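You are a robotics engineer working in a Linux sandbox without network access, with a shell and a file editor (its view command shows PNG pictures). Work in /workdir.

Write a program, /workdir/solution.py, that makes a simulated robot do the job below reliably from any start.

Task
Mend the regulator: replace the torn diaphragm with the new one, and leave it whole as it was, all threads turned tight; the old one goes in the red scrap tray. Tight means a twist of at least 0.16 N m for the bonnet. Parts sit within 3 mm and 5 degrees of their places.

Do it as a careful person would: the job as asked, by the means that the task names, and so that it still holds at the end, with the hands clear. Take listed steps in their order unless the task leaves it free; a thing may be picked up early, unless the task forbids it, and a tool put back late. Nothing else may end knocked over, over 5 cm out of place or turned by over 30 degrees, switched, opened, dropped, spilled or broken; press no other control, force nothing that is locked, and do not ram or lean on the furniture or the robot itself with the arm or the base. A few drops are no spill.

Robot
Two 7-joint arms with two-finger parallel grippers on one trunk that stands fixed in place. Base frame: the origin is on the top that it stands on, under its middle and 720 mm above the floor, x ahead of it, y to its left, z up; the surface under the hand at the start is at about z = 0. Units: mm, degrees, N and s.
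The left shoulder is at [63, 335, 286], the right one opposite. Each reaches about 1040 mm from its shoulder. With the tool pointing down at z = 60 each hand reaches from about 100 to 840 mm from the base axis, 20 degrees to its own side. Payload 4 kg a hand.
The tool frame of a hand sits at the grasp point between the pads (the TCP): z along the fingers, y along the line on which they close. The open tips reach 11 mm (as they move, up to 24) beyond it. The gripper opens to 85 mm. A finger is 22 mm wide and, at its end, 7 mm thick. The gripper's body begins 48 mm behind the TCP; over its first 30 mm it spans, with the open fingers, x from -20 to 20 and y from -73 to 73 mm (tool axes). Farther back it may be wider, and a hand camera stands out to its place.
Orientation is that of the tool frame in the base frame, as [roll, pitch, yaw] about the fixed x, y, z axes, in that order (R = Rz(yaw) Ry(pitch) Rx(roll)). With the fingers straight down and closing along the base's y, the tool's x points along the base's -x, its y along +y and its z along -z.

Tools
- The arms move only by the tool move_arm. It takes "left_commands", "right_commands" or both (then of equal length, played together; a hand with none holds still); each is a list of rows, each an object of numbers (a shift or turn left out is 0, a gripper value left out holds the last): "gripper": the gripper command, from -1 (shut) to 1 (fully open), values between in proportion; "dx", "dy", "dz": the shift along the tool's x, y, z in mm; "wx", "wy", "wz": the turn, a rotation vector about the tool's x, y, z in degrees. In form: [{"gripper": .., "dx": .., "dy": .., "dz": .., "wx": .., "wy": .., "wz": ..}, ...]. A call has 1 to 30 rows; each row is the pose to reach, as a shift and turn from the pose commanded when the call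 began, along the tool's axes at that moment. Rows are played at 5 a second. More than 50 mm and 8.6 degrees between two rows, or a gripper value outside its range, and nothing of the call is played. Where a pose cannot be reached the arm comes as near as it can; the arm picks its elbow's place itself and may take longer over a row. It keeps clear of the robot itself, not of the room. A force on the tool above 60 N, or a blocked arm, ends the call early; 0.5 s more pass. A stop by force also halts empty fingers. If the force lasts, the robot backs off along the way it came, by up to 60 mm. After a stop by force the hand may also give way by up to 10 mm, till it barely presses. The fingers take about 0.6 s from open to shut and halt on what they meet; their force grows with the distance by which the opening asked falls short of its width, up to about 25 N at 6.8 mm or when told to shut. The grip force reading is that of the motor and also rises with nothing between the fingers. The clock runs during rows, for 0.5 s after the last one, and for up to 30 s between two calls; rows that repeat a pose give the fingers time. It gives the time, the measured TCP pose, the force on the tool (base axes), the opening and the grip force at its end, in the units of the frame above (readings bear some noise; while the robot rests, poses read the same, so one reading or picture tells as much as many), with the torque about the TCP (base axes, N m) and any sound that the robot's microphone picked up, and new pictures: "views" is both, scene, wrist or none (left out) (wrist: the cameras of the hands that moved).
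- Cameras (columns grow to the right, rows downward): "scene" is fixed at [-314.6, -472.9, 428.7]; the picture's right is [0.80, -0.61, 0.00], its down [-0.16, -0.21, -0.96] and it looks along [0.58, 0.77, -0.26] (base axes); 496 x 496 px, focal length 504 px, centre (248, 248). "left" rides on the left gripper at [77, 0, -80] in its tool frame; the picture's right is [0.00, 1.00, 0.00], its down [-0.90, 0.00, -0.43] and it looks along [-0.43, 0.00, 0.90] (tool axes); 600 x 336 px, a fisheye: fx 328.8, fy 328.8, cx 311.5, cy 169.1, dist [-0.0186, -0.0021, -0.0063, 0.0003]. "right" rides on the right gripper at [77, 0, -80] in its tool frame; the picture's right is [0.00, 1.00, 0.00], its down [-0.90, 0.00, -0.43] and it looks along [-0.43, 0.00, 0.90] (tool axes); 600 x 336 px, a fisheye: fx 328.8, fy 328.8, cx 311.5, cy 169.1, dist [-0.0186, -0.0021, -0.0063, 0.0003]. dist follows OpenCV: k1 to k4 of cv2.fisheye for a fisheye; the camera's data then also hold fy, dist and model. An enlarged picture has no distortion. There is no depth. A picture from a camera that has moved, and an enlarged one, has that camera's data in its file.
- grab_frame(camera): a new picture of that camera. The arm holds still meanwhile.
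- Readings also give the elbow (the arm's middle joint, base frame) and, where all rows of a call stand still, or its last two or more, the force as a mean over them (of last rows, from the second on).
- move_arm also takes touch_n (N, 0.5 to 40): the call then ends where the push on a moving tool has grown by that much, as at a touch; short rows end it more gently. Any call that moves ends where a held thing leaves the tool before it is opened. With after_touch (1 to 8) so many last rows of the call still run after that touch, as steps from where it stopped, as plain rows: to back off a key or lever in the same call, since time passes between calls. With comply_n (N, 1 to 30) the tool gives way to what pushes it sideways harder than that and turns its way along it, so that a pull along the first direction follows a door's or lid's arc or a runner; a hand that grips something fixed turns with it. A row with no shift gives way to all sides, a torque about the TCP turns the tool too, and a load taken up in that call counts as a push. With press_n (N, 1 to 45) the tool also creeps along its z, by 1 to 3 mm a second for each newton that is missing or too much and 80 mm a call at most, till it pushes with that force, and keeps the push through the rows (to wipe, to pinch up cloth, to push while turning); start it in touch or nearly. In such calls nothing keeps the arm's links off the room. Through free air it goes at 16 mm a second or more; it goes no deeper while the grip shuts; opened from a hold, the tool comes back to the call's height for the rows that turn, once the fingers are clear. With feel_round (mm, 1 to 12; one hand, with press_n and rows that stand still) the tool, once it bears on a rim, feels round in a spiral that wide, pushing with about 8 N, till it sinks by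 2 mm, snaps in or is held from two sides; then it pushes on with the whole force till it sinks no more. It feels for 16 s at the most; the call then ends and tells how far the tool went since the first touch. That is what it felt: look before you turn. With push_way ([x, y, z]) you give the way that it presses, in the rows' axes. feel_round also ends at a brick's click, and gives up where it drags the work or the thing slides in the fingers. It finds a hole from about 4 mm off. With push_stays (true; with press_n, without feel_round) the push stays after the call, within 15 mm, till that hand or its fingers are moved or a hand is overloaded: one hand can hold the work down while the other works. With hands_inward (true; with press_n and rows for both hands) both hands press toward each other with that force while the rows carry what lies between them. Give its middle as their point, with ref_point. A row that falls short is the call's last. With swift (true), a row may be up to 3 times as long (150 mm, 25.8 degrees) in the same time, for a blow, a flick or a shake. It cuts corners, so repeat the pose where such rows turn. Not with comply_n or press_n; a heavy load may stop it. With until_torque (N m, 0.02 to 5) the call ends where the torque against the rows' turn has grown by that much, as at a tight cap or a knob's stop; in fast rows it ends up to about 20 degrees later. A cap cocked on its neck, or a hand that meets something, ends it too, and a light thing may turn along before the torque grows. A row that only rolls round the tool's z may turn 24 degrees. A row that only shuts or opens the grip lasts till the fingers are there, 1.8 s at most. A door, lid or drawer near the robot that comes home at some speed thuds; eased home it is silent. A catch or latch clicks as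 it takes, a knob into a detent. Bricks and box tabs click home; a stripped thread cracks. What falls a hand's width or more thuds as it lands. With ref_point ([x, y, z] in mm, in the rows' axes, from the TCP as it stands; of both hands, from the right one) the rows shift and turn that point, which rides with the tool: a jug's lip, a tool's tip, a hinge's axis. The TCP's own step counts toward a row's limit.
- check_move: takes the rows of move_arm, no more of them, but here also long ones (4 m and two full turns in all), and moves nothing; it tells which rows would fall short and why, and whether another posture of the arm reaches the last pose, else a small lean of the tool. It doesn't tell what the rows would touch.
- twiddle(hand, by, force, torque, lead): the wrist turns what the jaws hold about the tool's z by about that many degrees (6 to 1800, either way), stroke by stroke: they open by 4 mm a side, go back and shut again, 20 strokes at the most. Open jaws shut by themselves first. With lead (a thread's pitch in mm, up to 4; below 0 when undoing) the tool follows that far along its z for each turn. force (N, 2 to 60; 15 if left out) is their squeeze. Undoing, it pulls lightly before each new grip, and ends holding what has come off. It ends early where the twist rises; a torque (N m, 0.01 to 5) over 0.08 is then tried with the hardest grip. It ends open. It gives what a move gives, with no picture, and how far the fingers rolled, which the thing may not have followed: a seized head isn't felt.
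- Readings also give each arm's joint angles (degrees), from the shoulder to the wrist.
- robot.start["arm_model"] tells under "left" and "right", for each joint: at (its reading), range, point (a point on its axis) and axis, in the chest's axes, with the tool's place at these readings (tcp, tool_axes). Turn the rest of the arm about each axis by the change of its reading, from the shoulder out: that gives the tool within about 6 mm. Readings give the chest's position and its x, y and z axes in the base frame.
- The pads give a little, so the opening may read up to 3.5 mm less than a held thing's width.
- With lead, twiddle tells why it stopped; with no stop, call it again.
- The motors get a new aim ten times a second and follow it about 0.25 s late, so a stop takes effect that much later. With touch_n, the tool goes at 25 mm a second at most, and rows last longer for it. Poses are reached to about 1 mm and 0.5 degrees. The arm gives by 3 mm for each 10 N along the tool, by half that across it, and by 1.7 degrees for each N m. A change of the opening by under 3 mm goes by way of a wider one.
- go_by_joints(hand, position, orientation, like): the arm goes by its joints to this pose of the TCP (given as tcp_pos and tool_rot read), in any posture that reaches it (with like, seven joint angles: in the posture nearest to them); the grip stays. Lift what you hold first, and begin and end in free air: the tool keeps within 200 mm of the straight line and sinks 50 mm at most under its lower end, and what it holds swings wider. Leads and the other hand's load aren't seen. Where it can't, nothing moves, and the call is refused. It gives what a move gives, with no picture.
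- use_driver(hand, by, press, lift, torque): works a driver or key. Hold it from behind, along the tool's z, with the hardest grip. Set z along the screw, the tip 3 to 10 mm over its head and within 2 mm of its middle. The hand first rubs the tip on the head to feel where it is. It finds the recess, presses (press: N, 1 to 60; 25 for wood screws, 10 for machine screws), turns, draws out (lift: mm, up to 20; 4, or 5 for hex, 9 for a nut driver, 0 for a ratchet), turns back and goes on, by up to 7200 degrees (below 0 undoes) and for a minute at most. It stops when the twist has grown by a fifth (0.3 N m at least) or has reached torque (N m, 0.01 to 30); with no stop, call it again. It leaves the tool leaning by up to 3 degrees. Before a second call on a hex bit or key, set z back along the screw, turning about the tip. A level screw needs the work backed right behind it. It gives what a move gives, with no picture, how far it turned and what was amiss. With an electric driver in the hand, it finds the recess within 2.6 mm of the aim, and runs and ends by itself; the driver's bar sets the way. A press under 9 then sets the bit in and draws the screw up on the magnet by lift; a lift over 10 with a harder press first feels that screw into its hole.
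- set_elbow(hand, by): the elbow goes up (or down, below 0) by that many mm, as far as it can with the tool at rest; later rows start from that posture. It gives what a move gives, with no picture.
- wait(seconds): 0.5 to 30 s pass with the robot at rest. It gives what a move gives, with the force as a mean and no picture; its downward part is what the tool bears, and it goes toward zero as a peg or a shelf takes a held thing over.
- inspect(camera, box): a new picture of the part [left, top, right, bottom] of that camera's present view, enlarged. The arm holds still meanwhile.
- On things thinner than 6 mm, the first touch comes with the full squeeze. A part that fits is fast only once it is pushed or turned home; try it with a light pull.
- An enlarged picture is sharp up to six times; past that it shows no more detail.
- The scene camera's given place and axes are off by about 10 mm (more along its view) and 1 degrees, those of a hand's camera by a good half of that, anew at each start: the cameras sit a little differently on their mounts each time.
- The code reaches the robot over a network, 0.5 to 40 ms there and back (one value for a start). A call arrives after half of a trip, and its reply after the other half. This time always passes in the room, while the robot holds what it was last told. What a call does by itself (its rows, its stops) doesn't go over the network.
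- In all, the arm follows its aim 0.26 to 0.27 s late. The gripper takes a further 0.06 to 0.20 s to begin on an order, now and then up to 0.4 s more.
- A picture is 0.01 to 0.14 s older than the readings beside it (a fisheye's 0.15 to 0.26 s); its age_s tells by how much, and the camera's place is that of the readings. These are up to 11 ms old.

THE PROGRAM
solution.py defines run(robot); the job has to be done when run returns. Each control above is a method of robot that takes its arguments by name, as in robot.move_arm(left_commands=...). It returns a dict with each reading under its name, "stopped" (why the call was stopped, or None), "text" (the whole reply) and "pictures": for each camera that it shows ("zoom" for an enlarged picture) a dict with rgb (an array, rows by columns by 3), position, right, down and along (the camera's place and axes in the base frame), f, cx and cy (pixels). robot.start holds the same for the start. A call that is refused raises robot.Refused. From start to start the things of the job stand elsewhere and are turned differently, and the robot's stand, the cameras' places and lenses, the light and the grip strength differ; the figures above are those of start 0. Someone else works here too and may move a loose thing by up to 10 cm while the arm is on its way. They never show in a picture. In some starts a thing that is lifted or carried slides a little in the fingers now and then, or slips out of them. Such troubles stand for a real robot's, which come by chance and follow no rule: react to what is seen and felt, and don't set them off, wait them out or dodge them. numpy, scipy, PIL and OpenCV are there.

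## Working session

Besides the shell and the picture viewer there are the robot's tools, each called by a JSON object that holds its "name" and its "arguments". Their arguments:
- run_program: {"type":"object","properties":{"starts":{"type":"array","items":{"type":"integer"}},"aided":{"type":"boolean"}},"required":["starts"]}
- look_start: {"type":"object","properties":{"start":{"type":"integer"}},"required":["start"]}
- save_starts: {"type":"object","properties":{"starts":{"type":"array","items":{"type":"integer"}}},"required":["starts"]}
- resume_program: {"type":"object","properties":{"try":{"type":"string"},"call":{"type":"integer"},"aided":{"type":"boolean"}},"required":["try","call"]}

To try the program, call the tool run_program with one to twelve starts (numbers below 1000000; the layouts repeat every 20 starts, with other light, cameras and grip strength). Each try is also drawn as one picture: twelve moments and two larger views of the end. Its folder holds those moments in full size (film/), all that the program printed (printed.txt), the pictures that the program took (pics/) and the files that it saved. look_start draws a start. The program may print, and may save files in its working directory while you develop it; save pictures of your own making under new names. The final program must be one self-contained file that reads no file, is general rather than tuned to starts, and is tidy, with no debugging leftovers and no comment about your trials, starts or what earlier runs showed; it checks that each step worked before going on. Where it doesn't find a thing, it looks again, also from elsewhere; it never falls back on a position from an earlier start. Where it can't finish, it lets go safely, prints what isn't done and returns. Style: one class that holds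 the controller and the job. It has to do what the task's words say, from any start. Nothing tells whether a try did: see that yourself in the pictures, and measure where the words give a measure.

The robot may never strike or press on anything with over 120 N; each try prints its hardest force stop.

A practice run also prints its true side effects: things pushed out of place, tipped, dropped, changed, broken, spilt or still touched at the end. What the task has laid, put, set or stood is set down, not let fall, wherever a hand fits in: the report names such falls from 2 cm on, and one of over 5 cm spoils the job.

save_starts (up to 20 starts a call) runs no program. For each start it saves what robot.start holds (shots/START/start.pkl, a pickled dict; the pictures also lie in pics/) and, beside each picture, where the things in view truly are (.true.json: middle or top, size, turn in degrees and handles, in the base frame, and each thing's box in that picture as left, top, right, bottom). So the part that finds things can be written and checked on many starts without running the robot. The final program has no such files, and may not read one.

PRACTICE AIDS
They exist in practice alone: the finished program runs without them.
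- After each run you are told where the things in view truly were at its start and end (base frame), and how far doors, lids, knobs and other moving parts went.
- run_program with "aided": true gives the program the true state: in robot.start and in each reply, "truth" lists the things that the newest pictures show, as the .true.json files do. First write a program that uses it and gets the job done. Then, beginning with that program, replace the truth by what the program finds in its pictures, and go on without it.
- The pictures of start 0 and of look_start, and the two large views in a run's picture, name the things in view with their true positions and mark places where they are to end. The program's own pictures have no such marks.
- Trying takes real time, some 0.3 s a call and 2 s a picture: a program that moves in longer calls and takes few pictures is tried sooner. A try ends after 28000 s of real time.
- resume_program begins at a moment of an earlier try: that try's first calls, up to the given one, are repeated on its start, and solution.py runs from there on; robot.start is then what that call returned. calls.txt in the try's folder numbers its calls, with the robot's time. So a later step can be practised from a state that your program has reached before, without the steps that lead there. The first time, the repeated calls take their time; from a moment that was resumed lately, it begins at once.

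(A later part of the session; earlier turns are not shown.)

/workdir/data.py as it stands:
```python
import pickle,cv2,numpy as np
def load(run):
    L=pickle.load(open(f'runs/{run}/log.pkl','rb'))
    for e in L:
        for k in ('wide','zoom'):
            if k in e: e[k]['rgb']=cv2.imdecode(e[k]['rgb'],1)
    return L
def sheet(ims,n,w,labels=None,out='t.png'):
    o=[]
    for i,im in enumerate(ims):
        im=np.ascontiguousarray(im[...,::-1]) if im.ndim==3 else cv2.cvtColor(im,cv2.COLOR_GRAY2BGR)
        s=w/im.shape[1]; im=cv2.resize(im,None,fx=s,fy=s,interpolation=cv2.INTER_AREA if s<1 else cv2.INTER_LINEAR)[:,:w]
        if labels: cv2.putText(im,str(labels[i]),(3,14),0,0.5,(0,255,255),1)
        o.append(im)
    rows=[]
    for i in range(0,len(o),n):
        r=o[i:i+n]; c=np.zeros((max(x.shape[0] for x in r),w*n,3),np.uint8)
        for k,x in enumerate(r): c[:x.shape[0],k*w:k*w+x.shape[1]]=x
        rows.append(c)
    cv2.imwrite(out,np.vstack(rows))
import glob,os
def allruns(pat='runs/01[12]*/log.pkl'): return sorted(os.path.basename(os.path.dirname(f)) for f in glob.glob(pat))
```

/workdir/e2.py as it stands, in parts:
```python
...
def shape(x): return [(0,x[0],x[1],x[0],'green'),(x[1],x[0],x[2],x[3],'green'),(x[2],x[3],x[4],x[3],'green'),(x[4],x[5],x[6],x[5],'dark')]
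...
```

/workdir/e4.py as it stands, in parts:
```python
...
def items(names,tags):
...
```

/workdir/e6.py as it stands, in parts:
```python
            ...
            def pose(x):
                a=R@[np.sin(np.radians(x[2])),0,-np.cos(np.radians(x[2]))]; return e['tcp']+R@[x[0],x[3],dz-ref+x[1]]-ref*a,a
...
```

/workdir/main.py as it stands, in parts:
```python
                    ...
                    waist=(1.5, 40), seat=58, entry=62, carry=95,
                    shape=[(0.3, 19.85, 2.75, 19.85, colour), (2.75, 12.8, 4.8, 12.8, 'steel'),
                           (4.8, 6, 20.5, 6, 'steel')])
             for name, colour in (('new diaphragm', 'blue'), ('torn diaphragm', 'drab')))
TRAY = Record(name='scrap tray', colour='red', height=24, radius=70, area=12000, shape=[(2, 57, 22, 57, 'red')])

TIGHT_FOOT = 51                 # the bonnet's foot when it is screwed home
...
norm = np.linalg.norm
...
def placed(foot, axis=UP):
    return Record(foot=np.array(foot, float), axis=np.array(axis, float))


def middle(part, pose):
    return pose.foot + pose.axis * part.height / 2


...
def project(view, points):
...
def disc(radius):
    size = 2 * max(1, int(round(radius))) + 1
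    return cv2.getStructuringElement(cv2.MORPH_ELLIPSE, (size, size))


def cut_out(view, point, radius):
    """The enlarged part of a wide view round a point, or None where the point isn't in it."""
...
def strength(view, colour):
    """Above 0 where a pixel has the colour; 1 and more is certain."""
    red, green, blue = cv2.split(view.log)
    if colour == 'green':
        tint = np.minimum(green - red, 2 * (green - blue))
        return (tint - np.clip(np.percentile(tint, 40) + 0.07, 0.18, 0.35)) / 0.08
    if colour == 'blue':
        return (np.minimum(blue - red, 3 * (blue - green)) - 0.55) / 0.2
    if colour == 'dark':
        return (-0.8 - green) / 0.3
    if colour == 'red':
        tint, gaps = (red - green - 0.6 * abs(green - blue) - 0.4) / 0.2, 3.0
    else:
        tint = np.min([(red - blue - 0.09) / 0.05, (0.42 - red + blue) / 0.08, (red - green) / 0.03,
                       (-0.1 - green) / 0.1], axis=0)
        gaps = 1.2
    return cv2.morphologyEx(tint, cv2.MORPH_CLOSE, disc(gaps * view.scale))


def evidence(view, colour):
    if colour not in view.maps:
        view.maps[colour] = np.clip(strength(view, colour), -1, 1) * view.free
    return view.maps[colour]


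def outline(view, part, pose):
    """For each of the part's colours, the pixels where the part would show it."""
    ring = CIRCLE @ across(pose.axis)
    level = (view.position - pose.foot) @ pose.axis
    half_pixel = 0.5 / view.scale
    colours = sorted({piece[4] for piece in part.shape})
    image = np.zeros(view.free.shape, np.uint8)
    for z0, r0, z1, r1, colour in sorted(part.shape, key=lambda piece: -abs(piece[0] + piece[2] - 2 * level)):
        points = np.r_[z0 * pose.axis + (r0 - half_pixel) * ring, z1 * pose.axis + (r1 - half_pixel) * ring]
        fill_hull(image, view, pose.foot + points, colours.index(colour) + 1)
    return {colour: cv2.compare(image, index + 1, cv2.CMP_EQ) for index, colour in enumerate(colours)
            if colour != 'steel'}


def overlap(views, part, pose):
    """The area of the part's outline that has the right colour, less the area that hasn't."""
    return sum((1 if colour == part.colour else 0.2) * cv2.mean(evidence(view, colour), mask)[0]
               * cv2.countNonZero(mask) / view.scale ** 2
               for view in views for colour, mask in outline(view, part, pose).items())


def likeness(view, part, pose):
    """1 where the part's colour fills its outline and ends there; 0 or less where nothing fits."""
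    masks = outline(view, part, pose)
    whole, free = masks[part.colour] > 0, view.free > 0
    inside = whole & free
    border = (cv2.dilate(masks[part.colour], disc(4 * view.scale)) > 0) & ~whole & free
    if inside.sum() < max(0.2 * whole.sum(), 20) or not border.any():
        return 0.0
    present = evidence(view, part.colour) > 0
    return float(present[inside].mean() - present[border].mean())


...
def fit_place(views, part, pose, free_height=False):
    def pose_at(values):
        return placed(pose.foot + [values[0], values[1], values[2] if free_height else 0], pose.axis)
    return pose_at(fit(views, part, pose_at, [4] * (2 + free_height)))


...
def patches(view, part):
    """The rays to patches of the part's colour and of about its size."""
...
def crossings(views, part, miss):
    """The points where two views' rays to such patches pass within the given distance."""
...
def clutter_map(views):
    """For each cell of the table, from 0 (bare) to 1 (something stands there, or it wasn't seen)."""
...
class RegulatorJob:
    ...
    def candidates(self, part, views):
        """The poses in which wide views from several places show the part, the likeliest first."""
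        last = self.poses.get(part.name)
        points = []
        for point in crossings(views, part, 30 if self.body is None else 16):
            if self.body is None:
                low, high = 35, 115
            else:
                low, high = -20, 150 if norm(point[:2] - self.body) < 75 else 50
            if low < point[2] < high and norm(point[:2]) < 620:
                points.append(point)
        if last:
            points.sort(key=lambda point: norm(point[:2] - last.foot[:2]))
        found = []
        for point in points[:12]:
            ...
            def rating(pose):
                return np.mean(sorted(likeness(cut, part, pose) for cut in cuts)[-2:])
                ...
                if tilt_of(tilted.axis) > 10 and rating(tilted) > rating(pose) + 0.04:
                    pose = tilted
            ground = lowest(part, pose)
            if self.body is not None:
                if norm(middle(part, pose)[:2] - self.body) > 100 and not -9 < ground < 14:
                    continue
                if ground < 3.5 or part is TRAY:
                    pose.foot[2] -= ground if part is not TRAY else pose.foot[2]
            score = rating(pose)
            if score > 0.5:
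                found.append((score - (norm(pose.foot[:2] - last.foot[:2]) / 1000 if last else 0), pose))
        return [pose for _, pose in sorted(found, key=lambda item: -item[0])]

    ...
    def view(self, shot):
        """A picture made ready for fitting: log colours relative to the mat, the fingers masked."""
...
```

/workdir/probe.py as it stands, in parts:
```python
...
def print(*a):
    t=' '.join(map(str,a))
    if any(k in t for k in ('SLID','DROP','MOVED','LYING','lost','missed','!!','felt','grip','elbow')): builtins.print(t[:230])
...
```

```bash
cd /workdir && cat > off.py <<'EOF'
import pickle,numpy as np,cv2,time,sys
from types import SimpleNamespace as Record
import main as M
from data import *
MO=pickle.load(open('mounts.pkl','rb'))
PARTS={'bonnet':M.BONNET,'range spring':M.SPRING,'diaphragm':M.NEW,'torn diaphragm':M.TORN}
def tr(e,n):
    for t in e['truth'] or []:
        if t['name']==n: return t
def anytr(L,n):
    for e in L:
        t=tr(e,n)
        if t: return t
def shot(e,kind,point=None):
    return Record(picture=e[kind],tcp=e['tcp'],axes=e['R'],opening=e['opening'],point=None if kind=='wide' else np.array(point,float))
def job(run,L):
    j=M.RegulatorJob.__new__(M.RegulatorJob)
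    j.mount=np.array(MO[run][0]); j.body=np.array(anytr(L,'bonnet')['centre'][:2]); j.poses={}; j.lost=set(); j.shunned=[]; j.hold=None
    shots=[shot(e,'wide') for e in L if e['tag']=='survey']
    j.grey=np.median(np.concatenate([s.picture['rgb'].reshape(-1,3) for s in shots]),axis=0)
    views=[j.view(s) for s in shots]
    ring=np.concatenate([np.r_[j.body,0]+np.c_[M.CIRCLE*r,np.zeros(len(M.CIRCLE))] for r in (76,84)]); cols=[]
    for s,v in zip(shots,views):
        for c,l in np.round(M.project(v,ring)).astype(int):
            if 0<=l<336 and 0<=c<600 and v.free[l,c]: cols.append(s.picture['rgb'][l,c])
    j.grey0=j.grey; j.grey=np.median(cols,axis=0)
    return j
EOF
cat > f1.py <<'EOF'
from off import *
for run in allruns():
    L=load(run); j=job(run,L); out=[]
    for e in L:
        k=e['tag'].split(' ',1)
        if k[0] in('hover','around','left') and 'zoom' in e:
            t=tr(e,k[1])
            if not t or t['tilt']>3: continue
            p=PARTS[k[1]]; foot=np.array([*t['centre'][:2],t['foot_top_z'][0]])
            v=j.view(shot(e,'zoom',t['centre']))
            old=M.placed(foot+[2,-2,0]); new=M.fit_place([v],p,old)
            out.append(f"{k[0][0]}{p.name[0]}{int(foot[2]>30)}:{np.linalg.norm(new.foot-foot):.1f}/{M.likeness(v,p,new):.2f}")
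    print(run[4:],j.grey.astype(int),' '.join(out))
EOF
time python3 f1.py
```

```text
start10 [129 131 135] ab1:0.5/0.97 lb0:0.5/0.96 hs1:0.4/0.96 as1:0.3/0.94 ls0:0.5/0.97 ht1:0.5/0.57 at1:0.6/0.51 lt0:0.6/0.63 hn0:0.4/0.96 an0:0.4/0.95 ln1:0.6/0.96 hs0:0.5/0.96 as0:0.5/0.96 ls1:0.4/0.97 hb0:0.7/0.97 ab0:0.6/0.97 lb1:1.2/0.97
start11 [140 145 148] ab1:0.8/0.97 lb0:1.2/0.95 hs1:1.4/0.97 as1:0.9/0.96 ls0:1.6/0.97 ht1:1.8/0.71 at1:1.4/0.69 lt0:1.4/0.76 hn0:1.4/0.96 an0:1.0/0.95 ln1:0.5/0.95 hs0:1.3/0.97 as0:1.6/0.96 ls1:0.9/0.97 hb0:0.9/0.98 ab0:0.7/0.98 lb1:1.1/0.98
start13 [155 162 158] ab1:1.1/0.97 lb0:0.6/0.98 hs1:1.0/0.96 as1:0.6/0.96 ls0:0.7/0.97 ht1:2.0/0.75 at1:1.1/0.63 lt0:0.2/0.78 hn0:0.5/0.96 an0:0.8/0.94 ln1:1.4/0.93 hs0:0.3/0.97 as0:0.9/0.96 ls1:1.2/0.97 hb0:2.8/0.95 hb0:2.2/0.96 ab0:1.0/0.97 lb1:0.8/0.97
start7 [135 128 125] ab1:0.4/0.96 lb0:0.9/0.95 hs1:0.6/0.95 as1:0.7/0.95 ls0:0.3/0.97 ht1:1.1/0.81 at1:0.9/0.66 lt0:0.2/0.77 hn0:0.8/0.95 an0:0.9/0.95 ln1:1.0/0.96 hs0:0.6/0.97 as0:1.0/0.96 hs0:0.2/0.96 as0:0.4/0.96 ls1:0.6/0.97 hb0:1.4/0.95 ab0:0.6/0.97 lb1:0.5/0.96
start8 [136 136 135] ab1:1.0/0.97 lb0:0.1/0.96 hs1:0.4/0.95 as1:0.6/0.96 ls0:0.6/0.94 ht1:0.4/0.59 at1:0.1/0.53 lt0:0.7/0.77 hn0:1.4/0.96 an0:0.9/0.89 ln1:0.9/0.97 hs0:0.3/0.95 as0:0.6/0.96 ls1:0.9/0.97 hb0:0.2/0.96 ab0:0.1/0.98 lb1:0.6/0.96
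start9 [138 143 144] ab1:0.8/0.97 lb0:0.5/0.97 hs1:0.7/0.96 as1:0.8/0.95 ls0:0.7/0.97 ht1:1.5/0.72 at1:1.1/0.67 lt0:0.8/0.76 hn0:1.0/0.96 an0:0.6/0.95 ln1:0.9/0.95 hs0:1.2/0.97 as0:1.0/0.96 ls1:0.4/0.97 hb0:0.8/0.96 ab0:1.0/0.97 lb1:0.7/0.97
start12 [156 157 152] ab1:0.3/0.98 lb0:0.4/0.98 hs1:0.5/0.97 as1:0.1/0.96 ls0:0.9/0.96 ht1:0.7/0.72 at1:0.6/0.66 lt0:0.8/0.80 hn0:0.3/0.97 an0:0.4/0.96 ln1:0.4/0.96 hs0:0.7/0.97 as0:0.8/0.96 ls1:0.4/0.97 hb0:0.1/0.98 ab0:0.4/0.98 lb1:0.7/0.97
start14 [134 145 147] ab1:0.7/0.97 lb0:0.5/0.96 hs1:0.8/0.94 as1:0.3/0.94 ls0:0.7/0.96 ht1:0.4/0.74 at1:0.5/0.64 lt0:1.0/0.77 hn0:0.8/0.94 an0:0.2/0.94 ln1:1.4/0.95 hs0:1.0/0.95 as0:1.0/0.96 ls1:0.7/0.96 hb0:1.0/0.97 ab0:0.5/0.97 lb1:0.8/0.97
start15 [139 142 143] ab1:0.5/0.98 lb0:0.9/0.97 hs1:0.6/0.96 as1:0.8/0.95 ls0:0.5/0.96 ht1:0.7/0.69 at1:1.4/0.62 lt0:0.9/0.73 hn0:0.1/0.52 an0:0.6/0.93 ln1:0.5/0.94 hs0:1.3/0.95 as0:1.2/0.95 ls1:0.9/0.96 hb0:1.1/0.97 ab0:0.9/0.97 lb1:0.6/0.97
start16 [133 138 136] ab1:0.7/0.98 lb0:0.2/0.98 hs1:1.1/0.96 as1:0.7/0.95 ls0:1.2/0.98 ht1:1.4/0.79 at1:1.3/0.63 lt0:1.0/0.77 hn0:27.6/0.00 hn0:0.7/0.96 an0:0.3/0.92 ln1:0.3/0.94 hs0:1.3/0.97 as0:1.7/0.96 ls1:1.3/0.97 hb0:0.4/0.98 ab0:0.2/0.98 lb1:0.7/0.97
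start17 [148 151 152] ab1:1.1/0.97 lb0:0.4/0.98 hs1:0.6/0.96 as1:0.5/0.95 ls0:0.5/0.96
start18 [108 109 107] ab1:0.7/0.97 lb0:1.3/0.92 hs1:0.3/0.97 as1:0.8/0.96 ls0:0.8/0.97 ht1:0.7/0.77 at1:0.2/0.63 lt0:0.2/0.82 hn0:0.6/0.93 an0:0.7/0.90 ln1:0.7/0.95 hs0:0.3/0.97 as0:0.8/0.96 ls1:1.3/0.97 hb0:1.0/0.93 ab0:1.3/0.96 lb1:0.8/0.96
start19 [128 133 132] ab1:0.7/0.98 lb0:1.0/0.98 hs1:0.8/0.96 as1:0.7/0.95 ls0:2.1/0.96 ht1:0.4/0.82 at1:0.1/0.57 lt0:0.2/0.83 hn0:1.5/0.96 an0:0.7/0.96 ln1:0.9/0.95 hs0:0.8/0.96 as0:1.1/0.96 ls1:1.2/0.97 hb0:1.2/0.96 ab0:1.2/0.98 lb1:0.8/0.97
start22 [117 114 111] ab1:0.2/0.95 lb0:0.7/0.96 hs1:0.8/0.95 as1:0.9/0.94 ls0:0.6/0.96 ht1:0.5/0.90 at1:0.8/0.60 lt0:1.0/0.85 hn0:0.9/0.94 an0:1.0/0.92 ln1:0.3/0.96 hs0:0.4/0.96 as0:0.6/0.96 ls1:1.5/0.93 hb0:0.3/0.97 ab0:0.3/0.96 lb1:0.4/0.95
start24 [115 116 115] ab1:1.1/0.97 lb0:0.9/0.95 hs1:0.5/0.97 as1:0.6/0.95 ls0:0.8/0.96 ht1:1.0/0.91 at1:0.8/0.78 lt0:0.7/0.83 hn0:38.2/0.00 hn0:1.1/0.97 an0:0.8/0.96 ln1:0.8/0.92 hs0:1.2/0.96 as0:1.1/0.96 ls1:0.5/0.97 hb0:0.9/0.96 ab0:1.0/0.97 lb1:1.1/0.95
start25 [120 138 150] ab1:0.8/0.97 lb0:0.6/0.97 hs1:0.8/0.97 as1:0.8/0.95 ls0:0.9/0.96 ht1:1.8/0.73 at1:1.6/0.63 lt0:1.5/0.74 hn0:1.0/0.94 an0:0.4/0.96 ln1:0.4/0.97 hs0:0.8/0.96 as0:0.8/0.96 ls1:0.3/0.97 hb0:1.3/0.97 ab0:0.9/0.97 lb1:0.2/0.97
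real	0m57.523s
user	0m54.567s
sys	0m2.707s
```

```bash
cd /workdir && cat > f2.py <<'EOF'
from off import *
ims=[];lab=[]
def ov(v,p,pose,rgb):
    im=cv2.resize(rgb,v.free.shape[::-1],interpolation=cv2.INTER_AREA).copy()
    for k,m in M.outline(v,p,pose).items(): cv2.drawContours(im,cv2.findContours(m,cv2.RETR_LIST,cv2.CHAIN_APPROX_NONE)[0],-1,(255,255,0),1)
    return im
for run in [allruns()[i] for i in (0,4,11,15)]:
    L=load(run); j=job(run,L)
    for e in L:
        k=e['tag'].split(' ',1)
        if k[0] in('hover','around','left') and k[1]=='torn diaphragm':
            t=tr(e,k[1]); p=M.TORN; foot=np.array([*t['centre'][:2],t['foot_top_z'][0]])
            v=j.view(shot(e,'zoom',t['centre'])); new=M.fit_place([v],p,M.placed(foot))
            ims+=[ov(v,p,new,e['zoom']['rgb']),((M.evidence(v,'drab')+1)*127).astype(np.uint8)]; lab+=[run[4:],f'{M.likeness(v,p,new):.2f}']
sheet(ims,6,250,lab)
EOF
python3 f2.py
```

```text
(no output)
```

View /workdir/t.png

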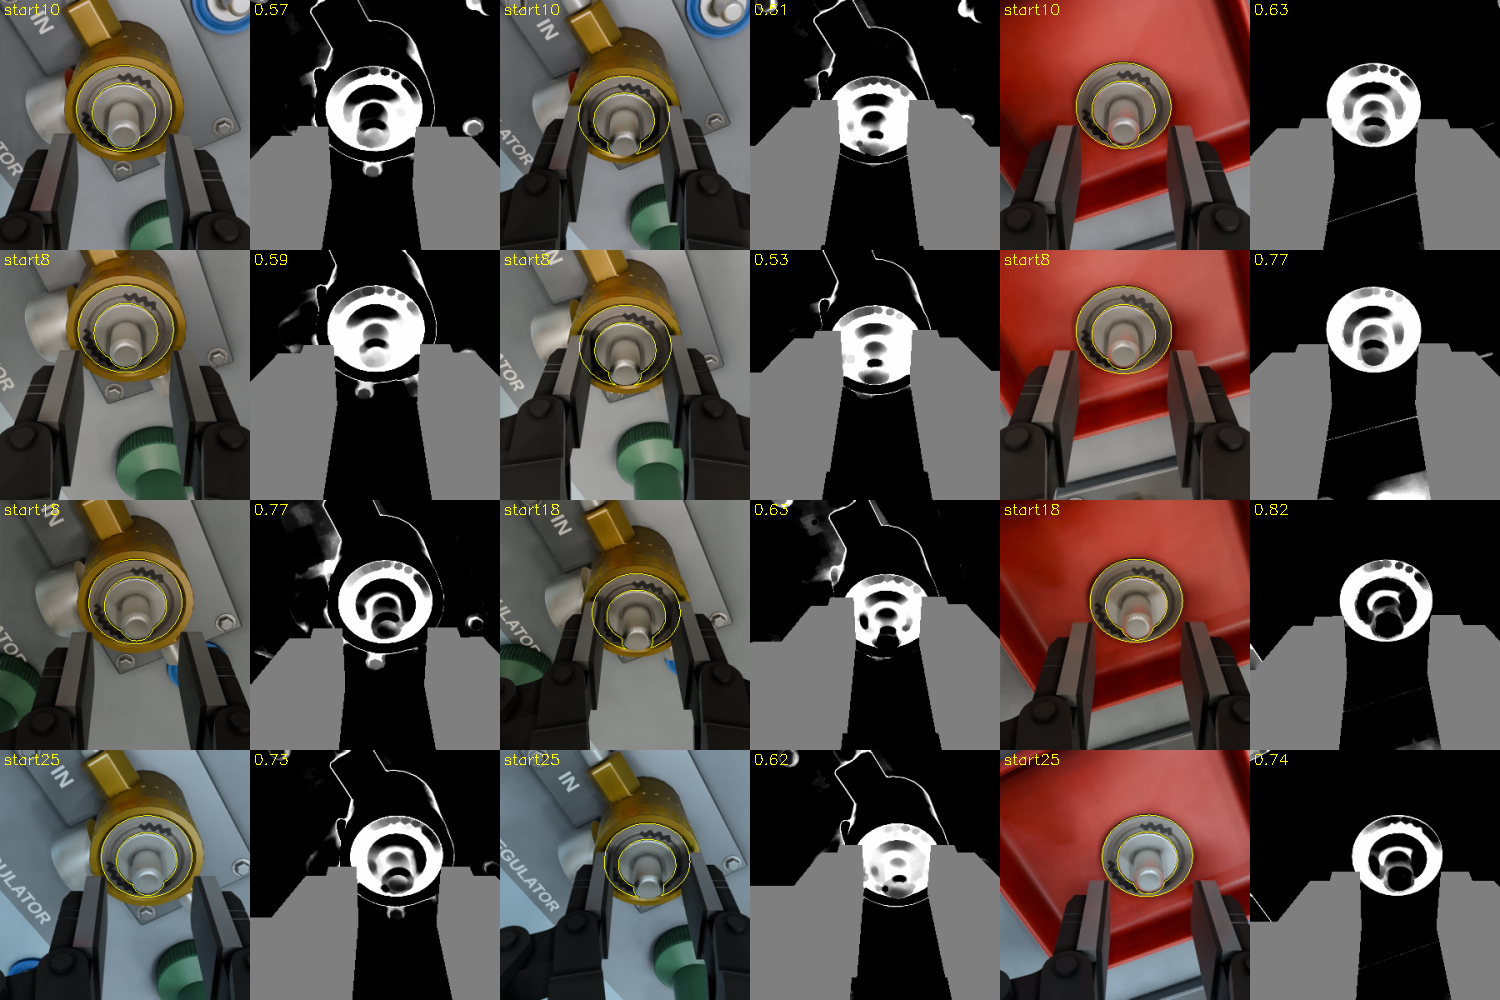

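```bash
cd /workdir && python3 - <<'EOF'
import re
s=open('main.py').read()
s=s.replace("""                    shape=[(0.3, 19.85, 2.75, 19.85, colour), (2.75, 12.8, 4.8, 12.8, 'steel'),
                           (4.8, 6, 20.5, 6, 'steel')])
             for name, colour in (('new diaphragm', 'blue'), ('torn diaphragm', 'drab')))""",
"""                    shape=[(0.3, 19.85, 2.75, 19.85, colour), (2.75, 12.8, 4.8, 12.8, core), (4.8, 6, 20.5, 6, core)])
             for name, colour, core in (('new diaphragm', 'blue', 'steel'), ('torn diaphragm', 'drab', 'any')))""")
s=s.replace("""    return {colour: cv2.compare(image, index + 1, cv2.CMP_EQ) for index, colour in enumerate(colours)
            if colour != 'steel'}""","""    return {colour: cv2.compare(image, index + 1, cv2.CMP_EQ) for index, colour in enumerate(colours)}""")
s=s.replace("""for view in views for colour, mask in outline(view, part, pose).items())""","""for view in views for colour, mask in outline(view, part, pose).items() if colour in (part.colour, 'dark'))""")
s=s.replace("""    border = (cv2.dilate(masks[part.colour], disc(4 * view.scale)) > 0) & ~whole & free
""","""    border = (cv2.dilate(masks[part.colour], disc(4 * view.scale)) > 0) & ~whole & free & (masks.get('any', 0) == 0)
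""")
open('main.py','w').write(s)
EOF
cat > f3.py <<'EOF'
from off import *
ims=[];lab=[]
for run in allruns():
    L=load(run); j=job(run,L); t0=time.time()
    shots=[shot(e,'wide') for e in L if e['tag']=='survey']
    body,mount,grey=j.body,j.mount,j.grey
    j.body=None; j.mount=np.zeros(6); j.grey=j.grey0
    views=[j.view(s) for s in shots]
    c=j.candidates(M.BONNET,views)
    out=[f"B{len(c)}:"+' '.join(str((p.foot-[*body,51]).round(0)) for p in c[:2])]
    j.body,j.mount,j.grey=body,mount,grey
    views=[j.view(s) for s in shots]
    d=anytr(L,'diaphragm'); c=j.candidates(M.NEW,views)
    out.append(f"N{len(c)}:"+' '.join(str((p.foot-[*d['centre'][:2],0]).round(0)) for p in c[:2]))
    d=anytr(L,'red scrap tray'); c=j.candidates(M.TRAY,views)
    out.append(f"T{len(c)}:"+' '.join(str((p.foot-[*d['top'][:2],0]).round(0)) for p in c[:2]))
    print(run[4:],*out,f'{time.time()-t0:.1f}s')
    cl=M.clutter_map(views); ims.append((255-cl[::-1,::-1]*255).astype(np.uint8)); lab.append(run[4:])
sheet(ims,4,400,lab)
EOF
python3 f3.py
```

```text
start10 B2:[-1. -2.  9.] [-0. -2.  8.] N0: T1:[-2.  0.  0.] 4.2s
start11 B2:[ 5.  4. -3.] [ 4.  3. -0.] N0: T1:[2. 2. 0.] 2.5s
start13 B2:[ 2. -2. 15.] [ 2. -2. 14.] N0: T0: 3.1s
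start7 B2:[-5.  1. -8.] [-5.  1. -6.] N0: T0: 5.4s
start8 B0: N1:[-3.  1.  0.] T1:[0. 3. 0.] 1.9s
start9 B1:[ 1. -1. 15.] N0: T1:[-1. -0.  0.] 5.0s
start12 B3:[-1. -2. 17.] [-1. -2. 17.] N1:[-2. -0.  0.] T0: 7.0s
start14 B2:[1. 2. 1.] [1. 2. 2.] N0: T0: 3.3s
start15 B2:[ 2.  2. -3.] [ 1.  2. -2.] N1:[-1. -1.  0.] T0: 4.2s
start16 B2:[4. 3. 7.] [4. 2. 7.] N1:[-1. -1.  0.] T0: 6.1s
start17 B2:[-2. -5. 11.] [-2. -5.  9.] N1:[-0. -1.  0.] T0: 3.7s
start18 B0: N1:[0. 0. 0.] T0: 1.0s
start19 B1:[ 0.  5. -8.] N1:[1. 1. 0.] T1:[1. 0. 0.] 4.4s
start22 B1:[ 1. -0.  5.] N1:[-1.  1.  0.] T0: 2.2s
start24 B1:[-2.  2. -0.] N1:[-3.  1.  0.] T0: 3.7s
start25 B1:[ 7.  2. -1.] N1:[-1. -1.  0.] T0: 5.3s
```

View /workdir/t.png

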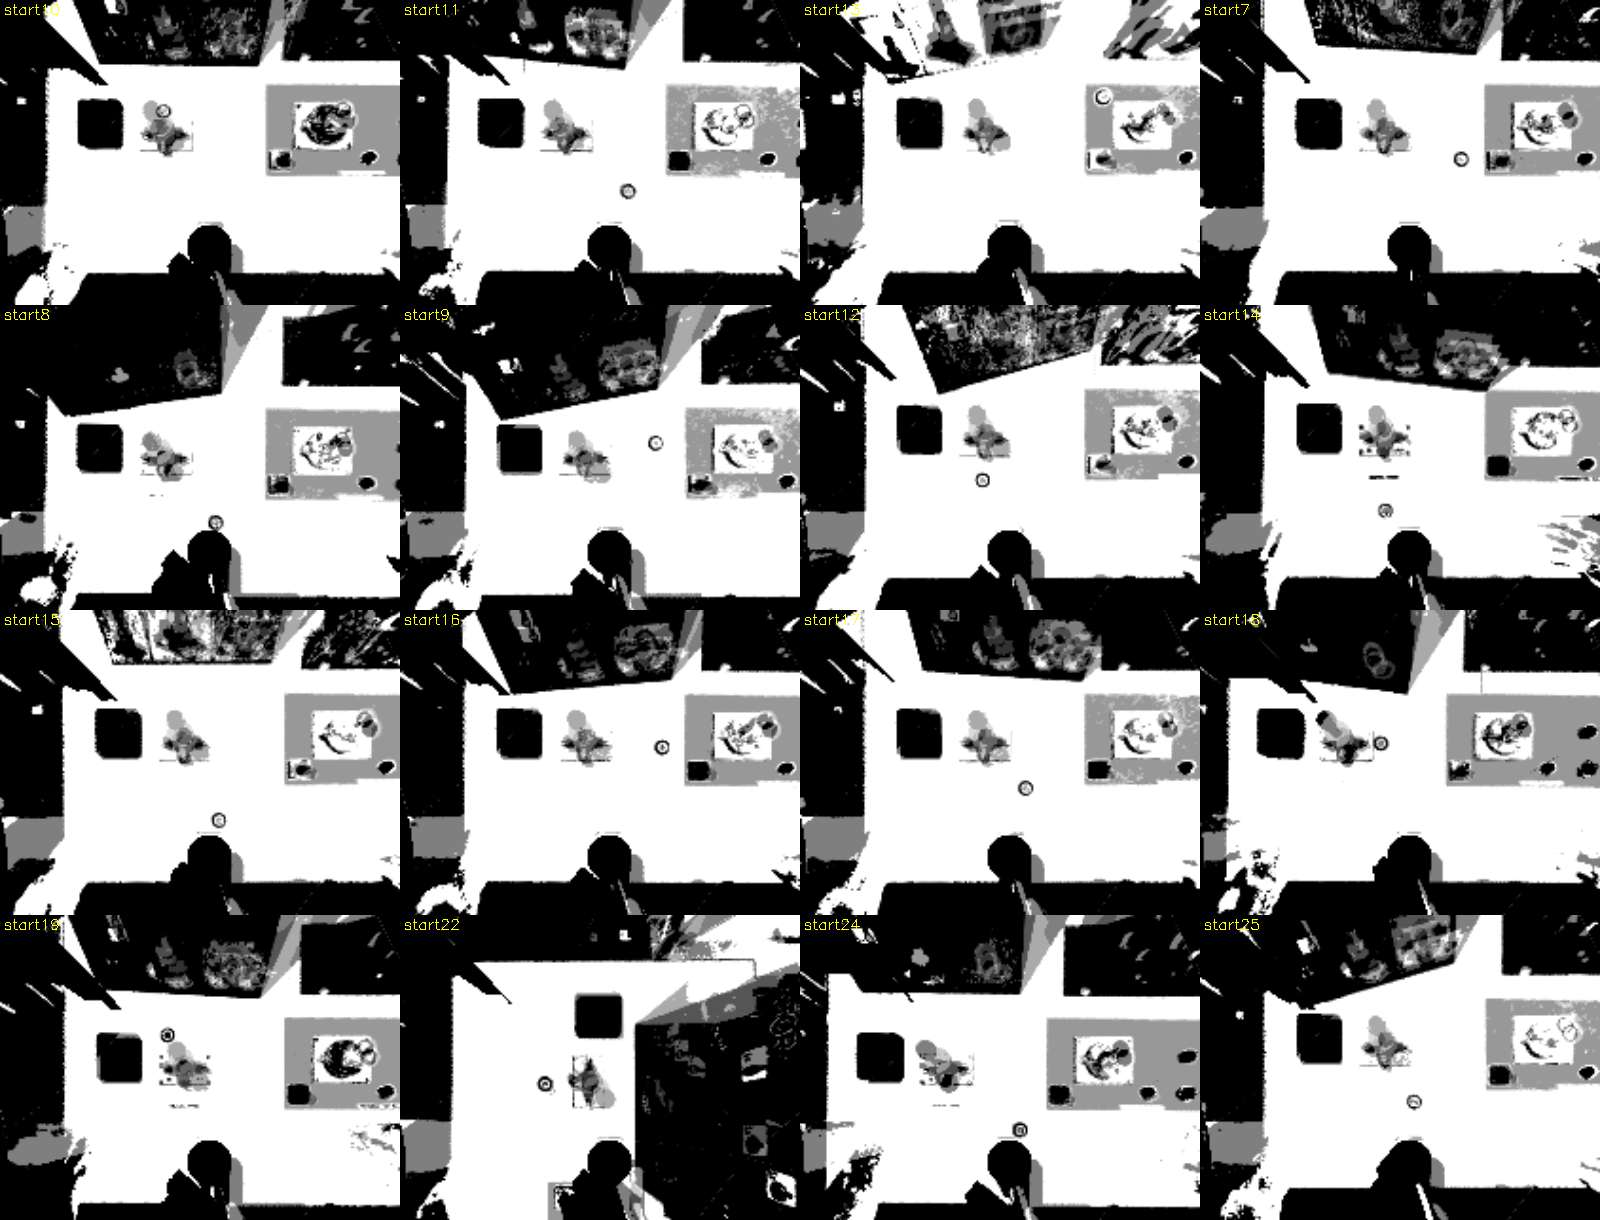

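```bash
cd /workdir && cat > f4.py <<'EOF'
from off import *
ims=[];lab=[]
def ov(v,p,pose):
    im=np.clip((np.exp(v.log)*1.065-0.065)*140,0,255).astype(np.uint8); im=cv2.resize(im,None,fx=1,fy=1)
    for k,m in M.outline(v,p,pose).items(): cv2.drawContours(im,cv2.findContours(m,cv2.RETR_LIST,cv2.CHAIN_APPROX_NONE)[0],-1,(255,255,0),1)
    return im
for run,part in [('011_start8',M.BONNET),('012_start18',M.BONNET),('011_start10',M.NEW),('011_start11',M.NEW),('011_start13',M.NEW),('011_start7',M.NEW),('012_start14',M.NEW),('011_start13',M.TRAY),('012_start14',M.TRAY),('012_start22',M.TRAY)]:
    L=load(run); j=job(run,L)
    shots=[shot(e,'wide') for e in L if e['tag']=='survey']
    if part is M.BONNET: foot=[*j.body,51]; j.mount=np.zeros(6); j.grey=j.grey0
    elif part is M.NEW: foot=[*anytr(L,'diaphragm')['centre'][:2],0]
    else: foot=[*anytr(L,'red scrap tray')['top'][:2],0]
    views=[j.view(s) for s in shots]; pose=M.placed(foot)
    print(run,part.name,[len(M.patches(v,part)) for v in views],[ (p-foot).round() for p in M.crossings(views,part,16) if np.linalg.norm(p-foot)<60])
    for v in views:
        c=M.cut_out(v,M.middle(part,pose),part.height/2+part.radius+15)
        if c is None: ims+=[np.zeros((121,121),np.uint8)]*2; lab+=['','']; continue
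        ims+=[ov(c,part,pose),((M.evidence(c,part.colour)+1)*127).astype(np.uint8)]; lab+=[run[4:],f'{M.likeness(c,part,pose):.2f}']
sheet(ims,12,130,lab)
EOF
python3 f4.py
```

```text
011_start8 bonnet [4, 7, 4] [array([  2.,   5., -50.])]
012_start18 bonnet [4, 6, 4] [array([  7.,   7., -18.])]
011_start10 new diaphragm [2, 3, 1] [array([ -2.,  -1., -20.])]
011_start11 new diaphragm [4, 1, 1] [array([ -3.,  -3., -12.])]
011_start13 new diaphragm [3, 1, 1] [array([  3.,  -4., -16.])]
011_start7 new diaphragm [3, 4, 2] [array([-1., -1., -7.])]
012_start14 new diaphragm [3, 1, 1] [array([ -3.,   1., -13.])]
011_start13 scrap tray [1, 0, 1] [array([-6., -8., 22.])]
012_start14 scrap tray [1, 0, 1] [array([-10., -10.,  27.])]
012_start22 scrap tray [1, 1, 1] [array([0., 0., 5.])]
```

View /workdir/t.png

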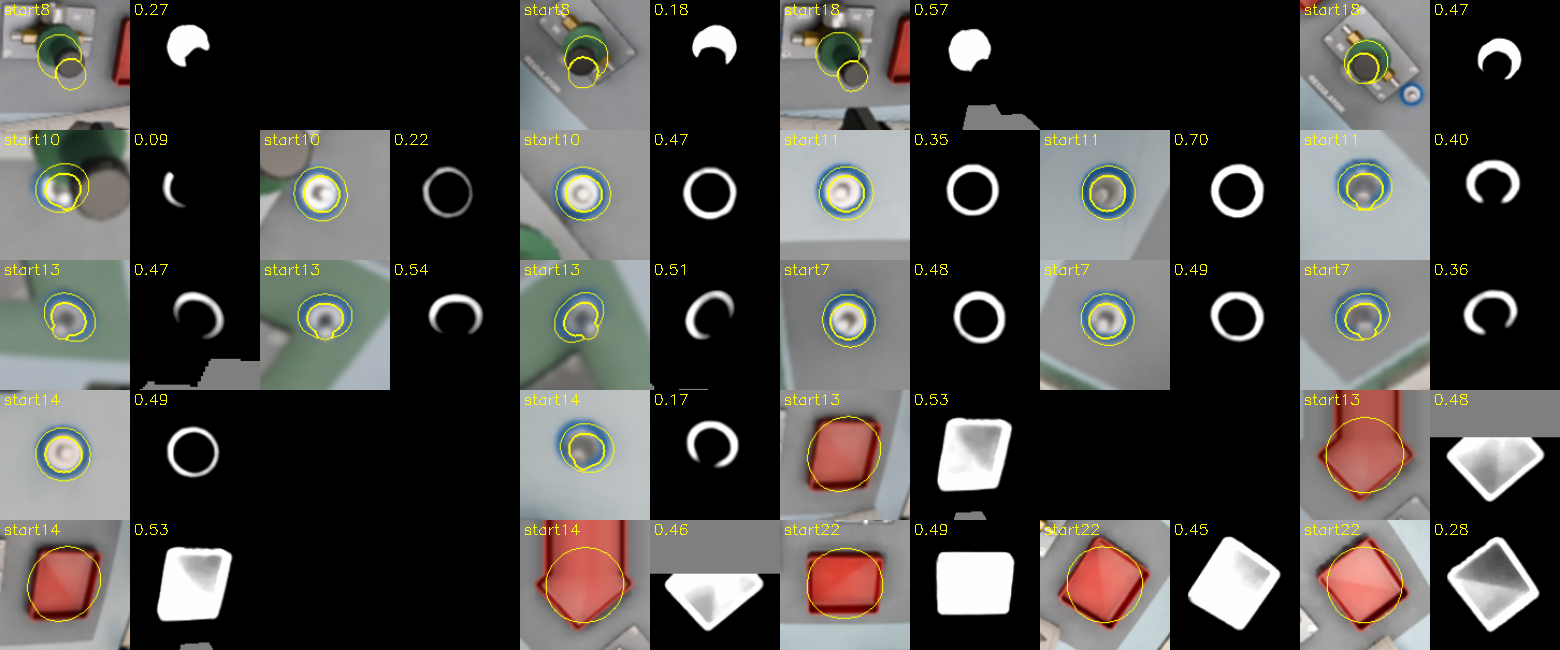

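```bash
cd /workdir && python3 - <<'EOF'
s=open('main.py').read()
s=s.replace("(np.minimum(blue - red, 3 * (blue - green)) - 0.55) / 0.2","(np.minimum(blue - red, 3 * (blue - green)) - 0.42) / 0.2")
s=s.replace("""TRAY = Record(name='scrap tray', colour='red', height=24, radius=70, area=12000, shape=[(2, 57, 22, 57, 'red')])""",
"""TRAY = Record(name='scrap tray', colour='red', height=24, radius=70, area=12000,
              shape=[(0, 85, 1, 85, 'any'), (2, 55, 22, 55, 'red')])""")
s=s.replace("""    border = (cv2.dilate(masks[part.colour], disc(4 * view.scale)) > 0) & ~whole & free & (masks.get('any', 0) == 0)
""","""    allowed = masks[part.colour] | masks.get('any', 0)
    border = (cv2.dilate(allowed, disc(4 * view.scale)) > allowed) & free
""")
s=s.replace("low, high = 35, 115","low, high = -10, 150")
s=s.replace("(red - green - 0.6 * abs(green - blue) - 0.4) / 0.2","(red - green - 0.6 * abs(green - blue) - 0.35) / 0.2")
open('main.py','w').write(s)
s=open('f3.py').read()
s=s.replace("str((p.foot-[*body,51]).round(0))","str((p.foot-[*body,51]).round(0))+f'{p.score:.2f}'").replace("[*d['centre'][:2],0]).round(0))","[*d['centre'][:2],0]).round(0))+f'{p.score:.2f}'").replace("[*d['top'][:2],0]).round(0))","[*d['top'][:2],0]).round(0))+f'{p.score:.2f}'")
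open('f3.py','w').write(s)
s=open('main.py').read()
s=s.replace("""            score = rating(pose)
            if score > 0.5:
                found.append((score - (norm(pose.foot[:2] - last.foot[:2]) / 1000 if last else 0), pose))
        return [pose for _, pose in sorted(found, key=lambda item: -item[0])]""","""            pose.score = rating(pose)
            if pose.score > 0.5 and all(norm(pose.foot - other.foot) > 12 for other in found):
                found.append(pose)
        return sorted(found, key=lambda pose: (norm(pose.foot[:2] - last.foot[:2]) / 1000 if last else 0) - pose.score)""")
open('main.py','w').write(s)
EOF
python3 f3.py
```

```text
start10 B1:[-0. -2.  8.]0.81 N1:[-1.  0.  0.]0.60 T1:[-4. -1.  0.]0.93 4.0s
start11 B1:[ 5.  4. -3.]0.82 N0: T1:[-0. -3.  0.]0.92 2.7s
start13 B1:[ 2. -2. 14.]0.80 N0: T1:[-1. -1.  0.]0.95 2.1s
start7 B1:[-5.  1. -6.]0.73 N1:[-1. -1.  0.]0.52 T1:[-3.  0.  0.]0.96 5.1s
start8 B1:[ -1.   7. -37.]0.68 N1:[-3.  1.  0.]0.67 T1:[-2. -1.  0.]0.94 4.0s
start9 B1:[ 1. -1. 15.]0.81 N1:[ 0. -3.  0.]0.57 T1:[-0. -1.  0.]0.97 8.8s
start12 B1:[-1. -2. 17.]0.84 N1:[-2. -0.  0.]0.75 T1:[-4. -1.  0.]0.95 8.4s
start14 B1:[1. 2. 1.]0.87 N1:[-3.  2.  0.]0.51 T1:[-2. -0.  0.]0.95 3.5s
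start15 B1:[ 2.  2. -3.]0.88 N1:[-1. -1.  0.]0.81 T1:[-3.  1.  0.]0.95 4.7s
start16 B1:[4. 3. 7.]0.69 N1:[-1. -1.  0.]0.68 T1:[-2. -2.  0.]0.95 3.7s
start17 B1:[-2. -5. 11.]0.68 N1:[-0. -1.  0.]0.71 T1:[-3. -1.  0.]0.95 3.1s
start18 B1:[ 4. -0. -9.]0.65 N1:[0. 0. 0.]0.68 T0: 1.5s
start19 B1:[ 0.  5. -8.]0.86 N1:[1. 1. 0.]0.76 T1:[-1. -1.  0.]0.96 2.7s
start22 B1:[ 1. -0.  5.]0.84 N1:[-1.  1.  0.]0.69 T1:[-3.  0.  0.]0.96 2.7s
start24 B1:[-2.  2. -0.]0.70 N1:[-3.  1.  0.]0.74 T0: 4.5s
start25 B1:[ 7.  2. -1.]0.50 N1:[-1. -1.  0.]0.69 T1:[-3. -3.  0.]0.94 4.9s
```

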